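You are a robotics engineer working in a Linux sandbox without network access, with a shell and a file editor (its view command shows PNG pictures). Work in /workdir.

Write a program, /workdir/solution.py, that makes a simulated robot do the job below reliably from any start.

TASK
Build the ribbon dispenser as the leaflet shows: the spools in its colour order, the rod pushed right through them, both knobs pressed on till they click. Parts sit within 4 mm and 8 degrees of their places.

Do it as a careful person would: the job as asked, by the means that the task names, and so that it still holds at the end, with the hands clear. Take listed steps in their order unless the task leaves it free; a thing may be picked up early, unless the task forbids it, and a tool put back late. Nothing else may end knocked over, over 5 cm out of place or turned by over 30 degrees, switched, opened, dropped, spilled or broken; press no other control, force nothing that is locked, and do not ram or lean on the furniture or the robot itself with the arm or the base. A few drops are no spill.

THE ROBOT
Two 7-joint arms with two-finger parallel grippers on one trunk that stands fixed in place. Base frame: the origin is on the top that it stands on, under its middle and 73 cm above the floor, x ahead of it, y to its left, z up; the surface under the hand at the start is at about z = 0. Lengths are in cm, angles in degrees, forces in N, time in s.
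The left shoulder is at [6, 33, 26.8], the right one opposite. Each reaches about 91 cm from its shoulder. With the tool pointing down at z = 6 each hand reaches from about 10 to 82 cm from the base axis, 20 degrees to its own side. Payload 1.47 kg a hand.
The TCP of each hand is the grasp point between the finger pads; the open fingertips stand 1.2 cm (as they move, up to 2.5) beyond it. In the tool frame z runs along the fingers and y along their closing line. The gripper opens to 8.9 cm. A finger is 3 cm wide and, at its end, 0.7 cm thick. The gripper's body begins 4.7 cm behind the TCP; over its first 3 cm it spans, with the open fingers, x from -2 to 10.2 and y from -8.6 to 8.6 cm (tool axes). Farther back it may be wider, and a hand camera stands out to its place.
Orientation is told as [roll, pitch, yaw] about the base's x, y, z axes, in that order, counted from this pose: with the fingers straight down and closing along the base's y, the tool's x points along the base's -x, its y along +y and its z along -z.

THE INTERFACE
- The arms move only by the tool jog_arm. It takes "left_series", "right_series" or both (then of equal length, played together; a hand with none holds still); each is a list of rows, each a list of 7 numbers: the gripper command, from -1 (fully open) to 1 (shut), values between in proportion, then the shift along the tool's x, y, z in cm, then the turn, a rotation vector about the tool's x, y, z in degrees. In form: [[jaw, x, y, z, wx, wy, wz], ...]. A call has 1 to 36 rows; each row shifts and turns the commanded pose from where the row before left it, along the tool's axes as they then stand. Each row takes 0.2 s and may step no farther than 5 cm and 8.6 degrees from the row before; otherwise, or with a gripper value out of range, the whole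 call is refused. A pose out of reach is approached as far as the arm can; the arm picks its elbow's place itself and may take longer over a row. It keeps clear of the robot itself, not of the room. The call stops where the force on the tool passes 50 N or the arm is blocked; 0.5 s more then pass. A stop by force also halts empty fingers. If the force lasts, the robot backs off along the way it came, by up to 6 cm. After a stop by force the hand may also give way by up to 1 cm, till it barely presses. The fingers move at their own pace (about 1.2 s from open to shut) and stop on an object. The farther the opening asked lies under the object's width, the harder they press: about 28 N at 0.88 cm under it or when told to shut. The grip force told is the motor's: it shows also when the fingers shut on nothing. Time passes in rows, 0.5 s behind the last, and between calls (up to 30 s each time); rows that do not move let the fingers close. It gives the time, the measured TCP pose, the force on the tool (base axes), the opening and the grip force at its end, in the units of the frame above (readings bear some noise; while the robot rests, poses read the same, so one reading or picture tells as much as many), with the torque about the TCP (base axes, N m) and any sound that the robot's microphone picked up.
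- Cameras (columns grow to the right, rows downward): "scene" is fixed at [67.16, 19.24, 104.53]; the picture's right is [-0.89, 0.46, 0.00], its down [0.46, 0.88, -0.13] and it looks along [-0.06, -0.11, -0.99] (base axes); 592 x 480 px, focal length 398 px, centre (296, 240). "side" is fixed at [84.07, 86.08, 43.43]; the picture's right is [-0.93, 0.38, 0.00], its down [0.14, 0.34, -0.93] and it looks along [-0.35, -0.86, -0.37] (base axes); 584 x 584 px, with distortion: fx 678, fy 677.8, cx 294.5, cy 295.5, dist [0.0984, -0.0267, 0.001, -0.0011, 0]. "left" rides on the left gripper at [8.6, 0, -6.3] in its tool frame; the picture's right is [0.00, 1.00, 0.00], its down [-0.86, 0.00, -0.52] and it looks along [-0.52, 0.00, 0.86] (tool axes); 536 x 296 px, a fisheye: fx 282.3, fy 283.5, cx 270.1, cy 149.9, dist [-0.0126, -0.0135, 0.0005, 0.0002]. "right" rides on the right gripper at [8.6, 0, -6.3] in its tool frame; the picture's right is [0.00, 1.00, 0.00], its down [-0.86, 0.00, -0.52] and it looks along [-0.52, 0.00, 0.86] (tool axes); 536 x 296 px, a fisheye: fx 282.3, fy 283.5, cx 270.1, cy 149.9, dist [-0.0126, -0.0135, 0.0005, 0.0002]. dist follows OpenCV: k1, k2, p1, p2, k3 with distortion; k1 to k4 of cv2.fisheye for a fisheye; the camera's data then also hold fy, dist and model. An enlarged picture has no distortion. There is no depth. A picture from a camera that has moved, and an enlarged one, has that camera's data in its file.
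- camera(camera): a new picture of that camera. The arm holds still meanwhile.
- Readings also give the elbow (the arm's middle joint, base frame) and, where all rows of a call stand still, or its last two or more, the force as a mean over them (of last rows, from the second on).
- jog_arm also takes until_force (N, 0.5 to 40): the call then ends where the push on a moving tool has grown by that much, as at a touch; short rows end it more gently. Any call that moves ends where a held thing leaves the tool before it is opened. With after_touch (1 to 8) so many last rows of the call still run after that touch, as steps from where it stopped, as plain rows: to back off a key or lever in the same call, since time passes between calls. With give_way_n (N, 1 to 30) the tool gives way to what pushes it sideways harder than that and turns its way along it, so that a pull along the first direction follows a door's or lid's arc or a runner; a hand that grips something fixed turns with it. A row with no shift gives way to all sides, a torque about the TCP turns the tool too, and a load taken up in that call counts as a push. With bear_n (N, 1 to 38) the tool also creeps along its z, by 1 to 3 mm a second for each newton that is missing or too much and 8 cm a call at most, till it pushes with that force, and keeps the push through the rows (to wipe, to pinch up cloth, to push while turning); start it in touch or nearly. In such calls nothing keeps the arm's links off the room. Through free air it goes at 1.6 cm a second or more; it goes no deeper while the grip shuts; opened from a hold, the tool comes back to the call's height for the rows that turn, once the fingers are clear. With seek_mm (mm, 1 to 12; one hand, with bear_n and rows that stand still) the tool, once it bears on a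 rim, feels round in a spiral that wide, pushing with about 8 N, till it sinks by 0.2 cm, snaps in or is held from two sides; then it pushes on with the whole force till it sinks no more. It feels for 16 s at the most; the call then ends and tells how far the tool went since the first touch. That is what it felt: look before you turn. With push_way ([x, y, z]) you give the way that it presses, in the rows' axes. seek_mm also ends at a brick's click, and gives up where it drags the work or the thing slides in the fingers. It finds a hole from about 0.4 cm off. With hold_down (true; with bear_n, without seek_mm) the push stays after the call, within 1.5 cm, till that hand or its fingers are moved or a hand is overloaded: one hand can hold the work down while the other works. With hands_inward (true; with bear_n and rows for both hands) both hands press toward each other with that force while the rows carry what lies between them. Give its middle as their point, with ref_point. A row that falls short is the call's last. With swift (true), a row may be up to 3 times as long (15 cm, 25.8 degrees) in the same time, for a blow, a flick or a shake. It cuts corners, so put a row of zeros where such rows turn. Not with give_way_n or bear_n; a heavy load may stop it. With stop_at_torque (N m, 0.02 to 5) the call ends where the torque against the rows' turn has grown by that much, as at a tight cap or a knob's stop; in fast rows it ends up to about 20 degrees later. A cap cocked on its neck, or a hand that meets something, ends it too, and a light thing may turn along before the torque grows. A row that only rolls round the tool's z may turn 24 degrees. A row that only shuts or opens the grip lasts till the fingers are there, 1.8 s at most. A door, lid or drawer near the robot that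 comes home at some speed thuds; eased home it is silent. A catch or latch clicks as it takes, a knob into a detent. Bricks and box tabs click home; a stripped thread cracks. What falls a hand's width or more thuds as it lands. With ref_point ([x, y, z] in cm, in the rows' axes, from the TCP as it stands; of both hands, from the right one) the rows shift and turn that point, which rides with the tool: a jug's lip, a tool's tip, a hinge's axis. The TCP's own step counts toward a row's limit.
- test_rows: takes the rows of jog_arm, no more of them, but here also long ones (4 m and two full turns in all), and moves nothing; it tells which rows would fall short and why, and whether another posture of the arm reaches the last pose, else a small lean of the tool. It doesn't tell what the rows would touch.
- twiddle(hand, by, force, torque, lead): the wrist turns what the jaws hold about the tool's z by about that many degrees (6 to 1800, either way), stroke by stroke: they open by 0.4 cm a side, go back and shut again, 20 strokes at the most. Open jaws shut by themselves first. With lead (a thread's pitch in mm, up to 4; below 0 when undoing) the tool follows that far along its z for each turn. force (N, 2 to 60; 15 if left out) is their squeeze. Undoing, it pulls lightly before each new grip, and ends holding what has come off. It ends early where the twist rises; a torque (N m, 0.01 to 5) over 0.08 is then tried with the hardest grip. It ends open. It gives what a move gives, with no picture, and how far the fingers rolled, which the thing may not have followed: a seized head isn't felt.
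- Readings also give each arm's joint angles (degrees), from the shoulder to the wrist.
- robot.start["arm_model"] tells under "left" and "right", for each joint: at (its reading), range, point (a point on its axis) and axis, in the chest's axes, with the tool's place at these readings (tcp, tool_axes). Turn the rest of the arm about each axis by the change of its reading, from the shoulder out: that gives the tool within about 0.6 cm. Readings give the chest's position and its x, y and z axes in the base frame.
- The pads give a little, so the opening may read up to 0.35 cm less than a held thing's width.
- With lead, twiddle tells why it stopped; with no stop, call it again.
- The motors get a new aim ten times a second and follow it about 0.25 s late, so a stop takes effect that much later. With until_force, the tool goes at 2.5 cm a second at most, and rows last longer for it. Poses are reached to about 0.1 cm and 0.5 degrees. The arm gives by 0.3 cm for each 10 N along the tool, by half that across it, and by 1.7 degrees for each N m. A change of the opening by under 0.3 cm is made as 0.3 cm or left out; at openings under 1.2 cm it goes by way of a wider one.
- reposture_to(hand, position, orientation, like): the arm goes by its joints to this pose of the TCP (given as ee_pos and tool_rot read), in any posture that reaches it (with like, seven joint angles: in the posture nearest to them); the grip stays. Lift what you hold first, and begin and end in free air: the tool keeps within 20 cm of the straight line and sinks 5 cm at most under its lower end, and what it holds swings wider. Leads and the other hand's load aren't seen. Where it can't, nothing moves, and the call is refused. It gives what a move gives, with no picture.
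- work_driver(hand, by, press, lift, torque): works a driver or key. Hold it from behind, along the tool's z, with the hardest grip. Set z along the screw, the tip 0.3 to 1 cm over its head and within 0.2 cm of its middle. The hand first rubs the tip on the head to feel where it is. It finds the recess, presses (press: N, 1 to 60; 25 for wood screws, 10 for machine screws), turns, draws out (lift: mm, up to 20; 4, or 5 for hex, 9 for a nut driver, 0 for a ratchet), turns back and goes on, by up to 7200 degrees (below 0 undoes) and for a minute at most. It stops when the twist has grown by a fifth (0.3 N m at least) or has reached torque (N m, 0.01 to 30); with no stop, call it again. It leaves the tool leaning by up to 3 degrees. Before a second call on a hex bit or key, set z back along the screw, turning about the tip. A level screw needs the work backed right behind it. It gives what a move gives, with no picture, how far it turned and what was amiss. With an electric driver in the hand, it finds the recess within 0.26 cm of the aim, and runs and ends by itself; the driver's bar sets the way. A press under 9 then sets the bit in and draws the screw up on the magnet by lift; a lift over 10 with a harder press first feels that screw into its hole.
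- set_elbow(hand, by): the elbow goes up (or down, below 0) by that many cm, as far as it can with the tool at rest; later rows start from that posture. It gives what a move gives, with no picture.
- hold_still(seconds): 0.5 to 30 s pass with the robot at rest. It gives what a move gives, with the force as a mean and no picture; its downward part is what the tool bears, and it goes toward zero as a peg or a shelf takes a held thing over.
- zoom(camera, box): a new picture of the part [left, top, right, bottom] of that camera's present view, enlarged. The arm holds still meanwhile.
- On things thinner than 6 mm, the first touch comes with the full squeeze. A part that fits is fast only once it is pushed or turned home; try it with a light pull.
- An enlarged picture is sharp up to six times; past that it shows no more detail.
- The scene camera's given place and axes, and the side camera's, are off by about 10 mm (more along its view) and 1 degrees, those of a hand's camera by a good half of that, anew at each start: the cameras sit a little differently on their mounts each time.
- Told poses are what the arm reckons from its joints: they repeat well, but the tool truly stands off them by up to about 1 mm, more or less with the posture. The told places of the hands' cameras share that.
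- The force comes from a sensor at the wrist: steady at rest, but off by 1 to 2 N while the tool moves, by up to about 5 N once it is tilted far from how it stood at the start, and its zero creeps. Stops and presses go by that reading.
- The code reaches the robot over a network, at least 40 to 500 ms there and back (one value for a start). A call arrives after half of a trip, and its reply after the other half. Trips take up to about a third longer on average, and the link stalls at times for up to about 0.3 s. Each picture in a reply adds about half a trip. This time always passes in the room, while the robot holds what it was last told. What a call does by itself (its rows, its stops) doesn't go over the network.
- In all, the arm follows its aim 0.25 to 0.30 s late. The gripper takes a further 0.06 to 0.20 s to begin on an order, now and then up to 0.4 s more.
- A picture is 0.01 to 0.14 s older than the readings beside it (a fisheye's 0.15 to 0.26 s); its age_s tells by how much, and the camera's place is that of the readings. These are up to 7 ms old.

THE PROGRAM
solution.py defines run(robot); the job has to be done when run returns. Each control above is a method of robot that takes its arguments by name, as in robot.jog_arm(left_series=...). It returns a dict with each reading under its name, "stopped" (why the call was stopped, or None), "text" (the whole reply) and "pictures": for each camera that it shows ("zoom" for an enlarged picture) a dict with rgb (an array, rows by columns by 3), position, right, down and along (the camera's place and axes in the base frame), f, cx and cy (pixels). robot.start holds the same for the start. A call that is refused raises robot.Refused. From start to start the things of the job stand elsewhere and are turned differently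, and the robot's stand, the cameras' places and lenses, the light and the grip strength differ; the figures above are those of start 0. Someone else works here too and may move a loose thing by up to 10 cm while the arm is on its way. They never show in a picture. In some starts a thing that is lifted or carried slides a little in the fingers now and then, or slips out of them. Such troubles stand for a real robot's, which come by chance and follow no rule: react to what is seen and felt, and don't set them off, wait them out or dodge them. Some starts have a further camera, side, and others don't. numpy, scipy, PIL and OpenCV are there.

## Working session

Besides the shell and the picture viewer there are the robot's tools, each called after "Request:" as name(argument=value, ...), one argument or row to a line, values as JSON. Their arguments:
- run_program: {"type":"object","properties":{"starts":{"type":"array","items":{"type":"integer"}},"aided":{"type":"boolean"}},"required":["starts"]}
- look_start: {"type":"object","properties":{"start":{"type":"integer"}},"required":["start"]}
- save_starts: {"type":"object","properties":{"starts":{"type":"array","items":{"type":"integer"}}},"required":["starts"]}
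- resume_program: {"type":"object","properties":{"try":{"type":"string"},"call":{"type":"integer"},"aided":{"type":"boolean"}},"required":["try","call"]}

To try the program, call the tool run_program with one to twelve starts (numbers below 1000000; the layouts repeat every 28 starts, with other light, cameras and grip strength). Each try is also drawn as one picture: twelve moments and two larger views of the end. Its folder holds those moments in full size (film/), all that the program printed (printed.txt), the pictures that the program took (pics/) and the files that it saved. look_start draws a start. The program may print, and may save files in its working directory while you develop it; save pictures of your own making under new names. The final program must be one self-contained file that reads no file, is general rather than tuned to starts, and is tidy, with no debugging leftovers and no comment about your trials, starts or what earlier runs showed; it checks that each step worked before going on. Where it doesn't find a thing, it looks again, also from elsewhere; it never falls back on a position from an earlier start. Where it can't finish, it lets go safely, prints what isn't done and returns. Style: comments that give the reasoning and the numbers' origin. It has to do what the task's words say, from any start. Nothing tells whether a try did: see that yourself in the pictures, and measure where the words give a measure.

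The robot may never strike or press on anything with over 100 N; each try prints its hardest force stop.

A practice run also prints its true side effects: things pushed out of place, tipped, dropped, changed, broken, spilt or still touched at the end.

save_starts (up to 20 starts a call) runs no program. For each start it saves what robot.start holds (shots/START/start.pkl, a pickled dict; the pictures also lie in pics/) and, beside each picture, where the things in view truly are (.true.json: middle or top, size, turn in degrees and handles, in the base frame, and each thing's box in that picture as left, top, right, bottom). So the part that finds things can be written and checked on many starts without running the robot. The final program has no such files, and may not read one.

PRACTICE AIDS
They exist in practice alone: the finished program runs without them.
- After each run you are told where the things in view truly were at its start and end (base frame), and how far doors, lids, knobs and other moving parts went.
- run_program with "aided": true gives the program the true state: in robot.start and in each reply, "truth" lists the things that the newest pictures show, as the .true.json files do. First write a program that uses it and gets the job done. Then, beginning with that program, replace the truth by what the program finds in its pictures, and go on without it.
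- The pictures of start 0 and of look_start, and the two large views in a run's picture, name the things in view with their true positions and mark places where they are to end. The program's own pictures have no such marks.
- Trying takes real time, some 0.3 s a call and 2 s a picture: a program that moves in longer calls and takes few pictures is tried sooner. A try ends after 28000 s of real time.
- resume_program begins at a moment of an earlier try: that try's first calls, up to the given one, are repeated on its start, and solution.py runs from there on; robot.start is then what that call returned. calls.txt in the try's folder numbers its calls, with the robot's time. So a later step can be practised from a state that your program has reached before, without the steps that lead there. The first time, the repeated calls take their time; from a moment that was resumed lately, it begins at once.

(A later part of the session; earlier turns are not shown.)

Request:
run_program(
  starts=[5601,5602,5604,5606,5607,5608,5611,5612,5638,5631],
)

```text
start 5601: the program ran to its end; ended at 1412 s after 756 calls; force stops 0; side effects: none; picture: runs/045_start5601/film.png
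truly, at the start (base frame, cm): dispenser end plate middle [44.0, -32.0, 4.7], turned 90.0 degrees; dispenser end plate middle [44.0, -26.0, 4.7], turned 90.0 degrees; red ribbon spool middle [57.2, -24.8, 4.0], turned 90.0 degrees; orange ribbon spool middle [57.3, 25.0, 4.0], turned 90.0 degrees; yellow ribbon spool middle [57.2, -33.2, 4.0], turned 90.0 degrees; green ribbon spool middle [57.3, 16.6, 4.0], turned 90.0 degrees; teal ribbon spool middle [57.2, -20.6, 4.0], turned 90.0 degrees; blue ribbon spool middle [57.3, 33.4, 4.0], turned 90.0 degrees; purple ribbon spool middle [57.2, -37.4, 4.0], turned 90.0 degrees; pink ribbon spool middle [57.3, 29.2, 4.0], turned 90.0 degrees; white ribbon spool middle [57.2, -29.0, 4.0], turned 90.0 degrees; black ribbon spool middle [57.3, 20.8, 4.0], turned 90.0 degrees; dispenser rod middle [53.9, -2.1, 3.1], turned 90.0 degrees; ribbon guide bar middle [60.0, -2.0, 1.6], turned 90.0 degrees; push-on knob middle [48.0, 20.0, 2.0], turned 90.0 degrees; push-on knob middle [48.0, 27.0, 2.0], turned 90.0 degrees
truly, at the end (base frame, cm): dispenser end plate middle [41.1, -14.7, 4.9], turned 90.0 degrees; dispenser end plate middle [41.1, 10.9, 4.9], turned 90.0 degrees; red ribbon spool middle [41.1, -12.5, 4.8], turned 90.0 degrees; orange ribbon spool middle [41.0, -10.2, 4.8], turned 90.0 degrees; yellow ribbon spool middle [41.1, -7.8, 4.8], turned 90.0 degrees; green ribbon spool middle [40.8, -5.4, 4.8], turned 90.0 degrees; teal ribbon spool middle [40.9, -3.1, 4.8], turned 90.0 degrees; blue ribbon spool middle [41.2, -0.8, 4.8], turned 90.0 degrees; purple ribbon spool middle [41.1, 1.7, 4.8], turned 90.0 degrees; pink ribbon spool middle [41.0, 3.9, 4.8], turned 90.0 degrees; white ribbon spool middle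 [41.0, 6.4, 4.8], turned 90.0 degrees; black ribbon spool middle [41.1, 8.6, 4.8], turned 90.0 degrees; dispenser rod middle [41.1, -1.6, 4.6], turned 90.0 degrees; ribbon guide bar middle [46.2, -1.9, 4.1], turned 90.0 degrees; push-on knob middle [46.2, -12.4, 5.5], turned 61.0 degrees; push-on knob middle [46.3, 8.6, 5.5], turned 55.0 degrees
green spool: the green spool isn't in its place yet
The dispenser is built.

start 5602: the program ran to its end; ended at 1045 s after 651 calls; force stops 0; side effects: none; picture: runs/045_start5602/film.png
truly, at the start (base frame, cm): dispenser end plate middle [44.0, -32.0, 4.7], turned 90.0 degrees; dispenser end plate middle [44.0, -26.0, 4.7], turned 90.0 degrees; red ribbon spool middle [57.3, -24.8, 4.0], turned 90.0 degrees; orange ribbon spool middle [57.3, 25.0, 4.0], turned 90.0 degrees; yellow ribbon spool middle [57.3, -33.2, 4.0], turned 90.0 degrees; green ribbon spool middle [57.3, 16.6, 4.0], turned 90.0 degrees; teal ribbon spool middle [57.3, -20.6, 4.0], turned 90.0 degrees; blue ribbon spool middle [57.3, 33.4, 4.0], turned 90.0 degrees; purple ribbon spool middle [57.3, -37.4, 4.0], turned 90.0 degrees; pink ribbon spool middle [57.3, 29.2, 4.0], turned 90.0 degrees; white ribbon spool middle [57.3, -29.0, 4.0], turned 90.0 degrees; black ribbon spool middle [57.3, 20.8, 4.0], turned 90.0 degrees; dispenser rod middle [53.9, -2.0, 3.1], turned 90.0 degrees; ribbon guide bar middle [60.0, -2.0, 1.6], turned 90.0 degrees; push-on knob middle [48.0, 20.0, 2.0], turned 90.0 degrees; push-on knob middle [48.0, 27.0, 2.0], turned 90.0 degrees
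truly, at the end (base frame, cm): dispenser end plate middle [41.0, -14.8, 4.9], turned 90.0 degrees; dispenser end plate middle [41.0, 10.8, 4.9], turned 90.0 degrees; red ribbon spool middle [41.1, -12.6, 4.8], turned 90.0 degrees; orange ribbon spool middle [41.0, -10.3, 4.8], turned 90.0 degrees; yellow ribbon spool middle [41.0, -7.9, 4.8], turned 90.0 degrees; green ribbon spool middle [40.8, -5.6, 4.8], turned 90.0 degrees; teal ribbon spool middle [41.0, -3.2, 4.8], turned 90.0 degrees; blue ribbon spool middle [41.0, -0.9, 4.8], turned 90.0 degrees; purple ribbon spool middle [41.1, 1.5, 4.8], turned 90.0 degrees; pink ribbon spool middle [41.0, 3.8, 4.8], turned 90.0 degrees; white ribbon spool middle [41.0, 6.2, 4.8], turned 90.0 degrees; black ribbon spool middle [40.9, 8.6, 4.8], turned 90.0 degrees; dispenser rod middle [41.1, -1.7, 4.6], turned 90.0 degrees; ribbon guide bar middle [46.3, -2.0, 4.1], turned 90.0 degrees; push-on knob middle [46.2, 8.5, 5.5], turned 76.0 degrees; push-on knob middle [46.3, -12.5, 5.5], turned 45.0 degrees
The dispenser is built.

start 5604: the program ran to its end; ended at 1163 s after 765 calls; force stops 0; side effects: none; picture: runs/045_start5604/film.png
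truly, at the start (base frame, cm): dispenser end plate middle [44.0, -32.0, 4.7], turned 90.0 degrees; dispenser end plate middle [44.0, -26.0, 4.7], turned 90.0 degrees; red ribbon spool middle [57.2, -24.8, 4.0], turned 90.0 degrees; orange ribbon spool middle [57.3, 25.0, 4.0], turned 90.0 degrees; yellow ribbon spool middle [57.2, -33.2, 4.0], turned 90.0 degrees; green ribbon spool middle [57.3, 16.6, 4.0], turned 90.0 degrees; teal ribbon spool middle [57.2, -20.6, 4.0], turned 90.0 degrees; blue ribbon spool middle [57.3, 33.4, 4.0], turned 90.0 degrees; purple ribbon spool middle [57.2, -37.4, 4.0], turned 90.0 degrees; pink ribbon spool middle [57.3, 29.2, 4.0], turned 90.0 degrees; white ribbon spool middle [57.2, -29.0, 4.0], turned 90.0 degrees; black ribbon spool middle [57.3, 20.8, 4.0], turned 90.0 degrees; dispenser rod middle [53.9, -2.1, 3.1], turned 90.0 degrees; ribbon guide bar middle [60.0, -2.0, 1.6], turned 90.0 degrees; push-on knob middle [48.0, 20.0, 2.0], turned 90.0 degrees; push-on knob middle [48.0, 27.0, 2.0], turned 90.0 degrees
truly, at the end (base frame, cm): dispenser end plate middle [41.1, -14.8, 4.9], turned 90.0 degrees; dispenser end plate middle [41.0, 10.8, 4.9], turned 90.0 degrees; red ribbon spool middle [41.1, -12.6, 4.8], turned 90.0 degrees; orange ribbon spool middle [41.2, -10.3, 4.8], turned 91.0 degrees; yellow ribbon spool middle [41.1, -7.9, 4.8], turned 90.0 degrees; green ribbon spool middle [41.2, -5.5, 4.8], turned 90.0 degrees; teal ribbon spool middle [41.2, -3.2, 4.8], turned 90.0 degrees; blue ribbon spool middle [41.0, -0.8, 4.8], turned 90.0 degrees; purple ribbon spool middle [41.0, 1.5, 4.8], turned 90.0 degrees; pink ribbon spool middle [41.1, 3.8, 4.8], turned 90.0 degrees; white ribbon spool middle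 [40.9, 6.2, 4.8], turned 90.0 degrees; black ribbon spool middle [41.1, 8.6, 4.8], turned 90.0 degrees; dispenser rod middle [41.1, -1.7, 4.6], turned 90.0 degrees; ribbon guide bar middle [46.2, -2.1, 4.1], turned 90.0 degrees; push-on knob middle [46.3, -12.5, 5.5], turned 61.0 degrees; push-on knob middle [46.2, 8.5, 5.5], turned 60.0 degrees
first end plate: the right arm fell short: stopped in row 17 (right hand): the held thing left the tool; the commanded pose is now the measured one
The dispenser is built.

start 5606: the program ran to its end; ended at 1019 s after 643 calls; force stops 0; side effects: none; picture: runs/045_start5606/film.png
truly, at the start (base frame, cm): dispenser end plate middle [44.0, -32.0, 4.7], turned 90.0 degrees; dispenser end plate middle [44.0, -26.0, 4.7], turned 90.0 degrees; red ribbon spool middle [57.2, -24.8, 4.0], turned 90.0 degrees; orange ribbon spool middle [57.3, 25.0, 4.0], turned 90.0 degrees; yellow ribbon spool middle [57.2, -33.2, 4.0], turned 90.0 degrees; green ribbon spool middle [57.3, 16.6, 4.0], turned 90.0 degrees; teal ribbon spool middle [57.2, -20.6, 4.0], turned 90.0 degrees; blue ribbon spool middle [57.3, 33.4, 4.0], turned 90.0 degrees; purple ribbon spool middle [57.2, -37.4, 4.0], turned 90.0 degrees; pink ribbon spool middle [57.3, 29.2, 4.0], turned 90.0 degrees; white ribbon spool middle [57.2, -29.0, 4.0], turned 90.0 degrees; black ribbon spool middle [57.3, 20.8, 4.0], turned 90.0 degrees; dispenser rod middle [53.9, -2.1, 3.1], turned 90.0 degrees; ribbon guide bar middle [60.0, -2.0, 1.6], turned 90.0 degrees; push-on knob middle [48.0, 20.0, 2.0], turned 90.0 degrees; push-on knob middle [48.0, 27.0, 2.0], turned 90.0 degrees
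truly, at the end (base frame, cm): dispenser end plate middle [41.1, 10.7, 4.9], turned 90.0 degrees; dispenser end plate middle [41.0, -14.9, 4.9], turned 90.0 degrees; red ribbon spool middle [40.9, -12.7, 4.8], turned 90.0 degrees; orange ribbon spool middle [41.1, -10.3, 4.8], turned 90.0 degrees; yellow ribbon spool middle [40.9, -7.9, 4.8], turned 90.0 degrees; green ribbon spool middle [41.2, -5.6, 4.8], turned 90.0 degrees; teal ribbon spool middle [41.1, -3.2, 4.8], turned 90.0 degrees; blue ribbon spool middle [41.0, -0.9, 4.8], turned 90.0 degrees; purple ribbon spool middle [41.1, 1.5, 4.8], turned 90.0 degrees; pink ribbon spool middle [40.9, 3.8, 4.8], turned 90.0 degrees; white ribbon spool middle [41.0, 6.2, 4.8], turned 90.0 degrees; black ribbon spool middle [41.2, 8.6, 4.8], turned 90.0 degrees; dispenser rod middle [41.0, -1.7, 4.6], turned 89.0 degrees; ribbon guide bar middle [46.2, -2.2, 4.1], turned 90.0 degrees; push-on knob middle [46.2, -12.6, 5.5], turned 60.0 degrees; push-on knob middle [46.3, 8.4, 5.5], turned 60.0 degrees
The dispenser is built.

start 5607: the program ran to its end; ended at 1816 s after 1028 calls; force stops 0; side effects: none; picture: runs/045_start5607/film.png
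truly, at the start (base frame, cm): dispenser end plate middle [44.0, -32.0, 4.7], turned 90.0 degrees; dispenser end plate middle [44.0, -26.0, 4.7], turned 90.0 degrees; red ribbon spool middle [57.2, -24.8, 4.0], turned 90.0 degrees; orange ribbon spool middle [57.3, 25.0, 4.0], turned 90.0 degrees; yellow ribbon spool middle [57.2, -33.2, 4.0], turned 90.0 degrees; green ribbon spool middle [57.3, 16.6, 4.0], turned 90.0 degrees; teal ribbon spool middle [57.2, -20.6, 4.0], turned 90.0 degrees; blue ribbon spool middle [57.3, 33.4, 4.0], turned 90.0 degrees; purple ribbon spool middle [57.2, -37.4, 4.0], turned 90.0 degrees; pink ribbon spool middle [57.3, 29.2, 4.0], turned 90.0 degrees; white ribbon spool middle [57.2, -29.0, 4.0], turned 90.0 degrees; black ribbon spool middle [57.3, 20.8, 4.0], turned 90.0 degrees; dispenser rod middle [53.9, -2.1, 3.1], turned 90.0 degrees; ribbon guide bar middle [60.0, -2.0, 1.6], turned 90.0 degrees; push-on knob middle [48.0, 20.0, 2.0], turned 90.0 degrees; push-on knob middle [48.0, 27.0, 2.0], turned 90.0 degrees
truly, at the end (base frame, cm): dispenser end plate middle [41.1, -14.9, 4.9], turned 90.0 degrees; dispenser end plate middle [41.0, 10.7, 4.9], turned 90.0 degrees; red ribbon spool middle [41.1, -12.7, 4.8], turned 90.0 degrees; orange ribbon spool middle [41.1, -10.4, 4.8], turned 90.0 degrees; yellow ribbon spool middle [41.2, -7.9, 4.8], turned 90.0 degrees; green ribbon spool middle [41.1, -5.6, 4.8], turned 90.0 degrees; teal ribbon spool middle [41.0, -3.3, 4.8], turned 90.0 degrees; blue ribbon spool middle [40.9, -0.8, 4.8], turned 90.0 degrees; purple ribbon spool middle [41.1, 1.4, 4.8], turned 90.0 degrees; pink ribbon spool middle [41.1, 3.8, 4.8], turned 90.0 degrees; white ribbon spool middle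 [40.9, 6.2, 4.8], turned 90.0 degrees; black ribbon spool middle [41.0, 8.5, 4.8], turned 90.0 degrees; dispenser rod middle [58.2, -3.3, 1.8], turned 95.0 degrees; ribbon guide bar middle [60.1, -2.0, 1.6], turned 91.0 degrees; push-on knob middle [48.0, 20.0, 2.0], turned 90.0 degrees; push-on knob middle [48.0, 27.0, 2.0], turned 90.0 degrees
yellow spool: the right arm fell short: stopped in row 16 (right hand): the held thing left the tool; the commanded pose is now the measured one
yellow spool: the yellow spool isn't in its place yet
black spool: the black spool isn't in its place yet
black spool: the black spool isn't in its place yet
rod: the left arm fell short: stopped in row 11 (left hand): the held thing left the tool; the commanded pose is now the measured one
rod: no grasp for the rod where it lay
rod: no grasp for the rod where it lay
rod: no grasp for the rod where it lay
rod: no grasp for the rod where it lay
rod: no grasp for the rod where it lay
rod: no grasp for the rod where it lay
Stopped: the rod can't be put in its place
Not done: rod, guide bar, first knob, second knob.

start 5608: the program ran to its end; ended at 1120 s after 617 calls; force stops 0; side effects: none; picture: runs/045_start5608/film.png
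truly, at the start (base frame, cm): dispenser end plate middle [44.0, -32.0, 4.7], turned 90.0 degrees; dispenser end plate middle [44.0, -26.0, 4.7], turned 90.0 degrees; red ribbon spool middle [57.2, -24.8, 4.0], turned 90.0 degrees; orange ribbon spool middle [57.3, 25.0, 4.0], turned 90.0 degrees; yellow ribbon spool middle [57.2, -33.2, 4.0], turned 90.0 degrees; green ribbon spool middle [57.3, 16.6, 4.0], turned 90.0 degrees; teal ribbon spool middle [57.2, -20.6, 4.0], turned 90.0 degrees; blue ribbon spool middle [57.3, 33.4, 4.0], turned 90.0 degrees; purple ribbon spool middle [57.2, -37.4, 4.0], turned 90.0 degrees; pink ribbon spool middle [57.3, 29.2, 4.0], turned 90.0 degrees; white ribbon spool middle [57.2, -29.0, 4.0], turned 90.0 degrees; black ribbon spool middle [57.3, 20.8, 4.0], turned 90.0 degrees; dispenser rod middle [53.9, -2.1, 3.1], turned 90.0 degrees; ribbon guide bar middle [60.0, -2.0, 1.6], turned 90.0 degrees; push-on knob middle [48.0, 20.0, 2.0], turned 90.0 degrees; push-on knob middle [48.0, 27.0, 2.0], turned 90.0 degrees
truly, at the end (base frame, cm): dispenser end plate middle [41.0, -14.9, 4.9], turned 90.0 degrees; dispenser end plate middle [41.0, 10.7, 4.9], turned 90.0 degrees; red ribbon spool middle [41.1, -12.8, 4.8], turned 90.0 degrees; orange ribbon spool middle [41.0, -10.4, 4.8], turned 90.0 degrees; yellow ribbon spool middle [40.8, -8.1, 4.8], turned 90.0 degrees; green ribbon spool middle [41.2, -5.7, 4.8], turned 90.0 degrees; teal ribbon spool middle [41.2, -3.3, 4.8], turned 90.0 degrees; blue ribbon spool middle [41.0, -1.0, 4.8], turned 90.0 degrees; purple ribbon spool middle [40.9, 1.4, 4.8], turned 90.0 degrees; pink ribbon spool middle [40.8, 3.7, 4.8], turned 90.0 degrees; white ribbon spool middle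 [41.0, 6.1, 4.8], turned 90.0 degrees; black ribbon spool middle [41.0, 8.4, 4.8], turned 90.0 degrees; dispenser rod middle [41.0, -1.7, 4.6], turned 90.0 degrees; ribbon guide bar middle [46.1, -2.2, 4.1], turned 90.0 degrees; push-on knob middle [46.2, 8.4, 5.5], turned 77.0 degrees; push-on knob middle [46.2, -12.6, 5.5], turned 44.0 degrees
The dispenser is built.

start 5611: the program ran to its end; ended at 1094 s after 620 calls; force stops 0; side effects: none; picture: runs/045_start5611/film.png
truly, at the start (base frame, cm): dispenser end plate middle [44.0, -32.0, 4.7], turned 90.0 degrees; dispenser end plate middle [44.0, -26.0, 4.7], turned 90.0 degrees; red ribbon spool middle [57.2, -24.8, 4.0], turned 90.0 degrees; orange ribbon spool middle [57.3, 25.0, 4.0], turned 90.0 degrees; yellow ribbon spool middle [57.2, -33.2, 4.0], turned 90.0 degrees; green ribbon spool middle [57.3, 16.6, 4.0], turned 90.0 degrees; teal ribbon spool middle [57.2, -20.6, 4.0], turned 90.0 degrees; blue ribbon spool middle [57.3, 33.4, 4.0], turned 90.0 degrees; purple ribbon spool middle [57.2, -37.4, 4.0], turned 90.0 degrees; pink ribbon spool middle [57.3, 29.2, 4.0], turned 90.0 degrees; white ribbon spool middle [57.2, -29.0, 4.0], turned 90.0 degrees; black ribbon spool middle [57.3, 20.8, 4.0], turned 90.0 degrees; dispenser rod middle [53.9, -2.1, 3.1], turned 90.0 degrees; ribbon guide bar middle [60.0, -2.0, 1.6], turned 90.0 degrees; push-on knob middle [48.0, 20.0, 2.0], turned 90.0 degrees; push-on knob middle [48.0, 27.0, 2.0], turned 90.0 degrees
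truly, at the end (base frame, cm): dispenser end plate middle [41.0, -14.8, 4.9], turned 90.0 degrees; dispenser end plate middle [41.1, 10.9, 4.9], turned 90.0 degrees; red ribbon spool middle [41.0, -12.6, 4.8], turned 90.0 degrees; orange ribbon spool middle [41.1, -10.2, 4.8], turned 90.0 degrees; yellow ribbon spool middle [41.0, -7.9, 4.8], turned 90.0 degrees; green ribbon spool middle [41.1, -5.6, 4.8], turned 90.0 degrees; teal ribbon spool middle [40.9, -3.2, 4.8], turned 90.0 degrees; blue ribbon spool middle [40.9, -0.8, 4.8], turned 90.0 degrees; purple ribbon spool middle [41.0, 1.5, 4.8], turned 90.0 degrees; pink ribbon spool middle [41.3, 3.9, 4.8], turned 90.0 degrees; white ribbon spool middle [40.9, 6.3, 4.8], turned 90.0 degrees; black ribbon spool middle [41.0, 8.6, 4.8], turned 90.0 degrees; dispenser rod middle [41.0, -1.5, 4.6], turned 90.0 degrees; ribbon guide bar middle [46.2, -2.0, 4.1], turned 90.0 degrees; push-on knob middle [46.2, -12.5, 5.5], turned 64.0 degrees; push-on knob middle [46.3, 8.5, 5.5], turned 60.0 degrees
The dispenser is built.

start 5612: the program ran to its end; ended at 997 s after 612 calls; force stops 0; side effects: none; picture: runs/045_start5612/film.png
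truly, at the start (base frame, cm): dispenser end plate middle [44.0, -32.0, 4.7], turned 90.0 degrees; dispenser end plate middle [44.0, -26.0, 4.7], turned 90.0 degrees; red ribbon spool middle [57.2, -24.8, 4.0], turned 90.0 degrees; orange ribbon spool middle [57.3, 25.0, 4.0], turned 90.0 degrees; yellow ribbon spool middle [57.2, -33.2, 4.0], turned 90.0 degrees; green ribbon spool middle [57.3, 16.6, 4.0], turned 90.0 degrees; teal ribbon spool middle [57.2, -20.6, 4.0], turned 90.0 degrees; blue ribbon spool middle [57.3, 33.4, 4.0], turned 90.0 degrees; purple ribbon spool middle [57.2, -37.4, 4.0], turned 90.0 degrees; pink ribbon spool middle [57.3, 29.2, 4.0], turned 90.0 degrees; white ribbon spool middle [57.2, -29.0, 4.0], turned 90.0 degrees; black ribbon spool middle [57.3, 20.8, 4.0], turned 90.0 degrees; dispenser rod middle [53.9, -2.1, 3.1], turned 90.0 degrees; ribbon guide bar middle [60.0, -2.0, 1.6], turned 90.0 degrees; push-on knob middle [48.0, 20.0, 2.0], turned 90.0 degrees; push-on knob middle [48.0, 27.0, 2.0], turned 90.0 degrees
truly, at the end (base frame, cm): dispenser end plate middle [41.1, -14.9, 4.9], turned 90.0 degrees; dispenser end plate middle [41.1, 10.7, 4.9], turned 90.0 degrees; red ribbon spool middle [40.9, -12.7, 4.8], turned 90.0 degrees; orange ribbon spool middle [41.0, -10.4, 4.8], turned 90.0 degrees; yellow ribbon spool middle [40.9, -8.0, 4.8], turned 90.0 degrees; green ribbon spool middle [41.0, -5.6, 4.8], turned 90.0 degrees; teal ribbon spool middle [41.0, -3.3, 4.8], turned 90.0 degrees; blue ribbon spool middle [41.1, -0.9, 4.8], turned 90.0 degrees; purple ribbon spool middle [41.0, 1.5, 4.8], turned 90.0 degrees; pink ribbon spool middle [41.0, 3.9, 4.8], turned 90.0 degrees; white ribbon spool middle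 [41.2, 6.2, 4.8], turned 90.0 degrees; black ribbon spool middle [41.2, 8.6, 4.8], turned 90.0 degrees; dispenser rod middle [41.2, -1.7, 4.6], turned 90.0 degrees; ribbon guide bar middle [46.2, -2.1, 4.1], turned 90.0 degrees; push-on knob middle [46.2, -12.6, 5.5], turned 60.0 degrees; push-on knob middle [46.3, 8.4, 5.5], turned 60.0 degrees
The dispenser is built.

start 5638: the program ran to its end; ended at 971 s after 551 calls; force stops 0; side effects: none; picture: runs/045_start5638/film.png
truly, at the start (base frame, cm): dispenser end plate middle [75.0, -41.0, 4.7], turned 135.0 degrees; dispenser end plate middle [70.7, -36.7, 4.7], turned 135.0 degrees; red ribbon spool middle [79.2, -26.5, 4.0], turned 135.0 degrees; orange ribbon spool middle [44.0, 8.7, 4.0], turned 135.0 degrees; yellow ribbon spool middle [85.2, -32.5, 4.0], turned 135.0 degrees; green ribbon spool middle [50.0, 2.7, 4.0], turned 135.0 degrees; teal ribbon spool middle [76.3, -23.5, 4.0], turned 135.0 degrees; blue ribbon spool middle [38.1, 14.6, 4.0], turned 135.0 degrees; purple ribbon spool middle [88.2, -35.4, 4.0], turned 135.0 degrees; pink ribbon spool middle [41.0, 11.7, 4.0], turned 135.0 degrees; white ribbon spool middle [82.2, -29.5, 4.0], turned 135.0 degrees; black ribbon spool middle [47.0, 5.7, 4.0], turned 135.0 degrees; dispenser rod middle [60.8, -12.8, 3.1], turned 135.0 degrees; ribbon guide bar middle [65.1, -8.5, 1.6], turned 135.0 degrees; push-on knob middle [41.0, -1.4, 2.0], turned 135.0 degrees; push-on knob middle [36.1, 3.5, 2.0], turned 135.0 degrees
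truly, at the end (base frame, cm): dispenser end plate middle [42.6, -12.8, 4.9], turned 135.0 degrees; dispenser end plate middle [60.8, -30.9, 4.9], turned 135.0 degrees; red ribbon spool middle [59.4, -29.2, 4.8], turned 135.0 degrees; orange ribbon spool middle [57.5, -27.7, 4.8], turned 135.0 degrees; yellow ribbon spool middle [55.9, -25.9, 4.8], turned 135.0 degrees; green ribbon spool middle [54.2, -24.3, 4.8], turned 135.0 degrees; teal ribbon spool middle [52.5, -22.8, 4.8], turned 135.0 degrees; blue ribbon spool middle [50.7, -21.0, 4.8], turned 135.0 degrees; purple ribbon spool middle [49.1, -19.4, 4.8], turned 135.0 degrees; pink ribbon spool middle [47.4, -17.7, 4.8], turned 135.0 degrees; white ribbon spool middle [45.7, -16.1, 4.8], turned 135.0 degrees; black ribbon spool middle [44.2, -14.3, 4.8], turned 135.0 degrees; dispenser rod middle [51.4, -21.6, 4.6], turned 135.0 degrees; ribbon guide bar middle [55.3, -18.2, 4.1], turned 135.0 degrees; push-on knob middle [47.9, -10.7, 5.5], turned 120.0 degrees; push-on knob middle [62.8, -25.6, 5.5], turned 90.0 degrees
The dispenser is built.

start 5631: the program ran to its end; ended at 1415 s after 834 calls; force stops 0; side effects: none; picture: runs/045_start5631/film.png
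truly, at the start (base frame, cm): dispenser end plate middle [75.0, -41.0, 4.7], turned 135.0 degrees; dispenser end plate middle [70.7, -36.8, 4.7], turned 135.0 degrees; red ribbon spool middle [79.2, -26.6, 4.0], turned 135.0 degrees; orange ribbon spool middle [44.0, 8.7, 4.0], turned 135.0 degrees; yellow ribbon spool middle [85.2, -32.5, 4.0], turned 135.0 degrees; green ribbon spool middle [50.0, 2.7, 4.0], turned 135.0 degrees; teal ribbon spool middle [76.3, -23.6, 4.0], turned 135.0 degrees; blue ribbon spool middle [38.1, 14.6, 4.0], turned 135.0 degrees; purple ribbon spool middle [88.1, -35.5, 4.0], turned 135.0 degrees; pink ribbon spool middle [41.0, 11.6, 4.0], turned 135.0 degrees; white ribbon spool middle [82.2, -29.5, 4.0], turned 135.0 degrees; black ribbon spool middle [47.0, 5.7, 4.0], turned 135.0 degrees; dispenser rod middle [60.8, -12.8, 3.1], turned 135.0 degrees; ribbon guide bar middle [65.1, -8.5, 1.6], turned 135.0 degrees; push-on knob middle [41.0, -1.4, 2.0], turned 135.0 degrees; push-on knob middle [36.1, 3.5, 2.0], turned 135.0 degrees
truly, at the end (base frame, cm): dispenser end plate middle [60.8, -30.8, 4.9], turned 135.0 degrees; dispenser end plate middle [42.6, -12.9, 4.9], turned 135.0 degrees; red ribbon spool middle [59.4, -29.2, 4.8], turned 135.0 degrees; orange ribbon spool middle [57.5, -27.7, 4.8], turned 135.0 degrees; yellow ribbon spool middle [55.8, -26.1, 4.8], turned 135.0 degrees; green ribbon spool middle [54.0, -24.5, 4.8], turned 135.0 degrees; teal ribbon spool middle [52.5, -22.7, 4.8], turned 135.0 degrees; blue ribbon spool middle [50.9, -21.1, 4.8], turned 135.0 degrees; purple ribbon spool middle [49.0, -19.4, 4.8], turned 136.0 degrees; pink ribbon spool middle [47.5, -17.6, 4.8], turned 135.0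 degrees; white ribbon spool middle [45.9, -16.0, 4.8], turned 135.0 degrees; black ribbon spool middle [44.2, -14.3, 4.8], turned 135.0 degrees; dispenser rod middle [51.5, -21.6, 4.6], turned 135.0 degrees; ribbon guide bar middle [55.3, -18.1, 4.1], turned 135.0 degrees; push-on knob middle [62.8, -25.5, 5.5], turned 105.0 degrees; push-on knob middle [47.9, -10.8, 5.5], turned 135.0 degrees
The dispenser is built.
```

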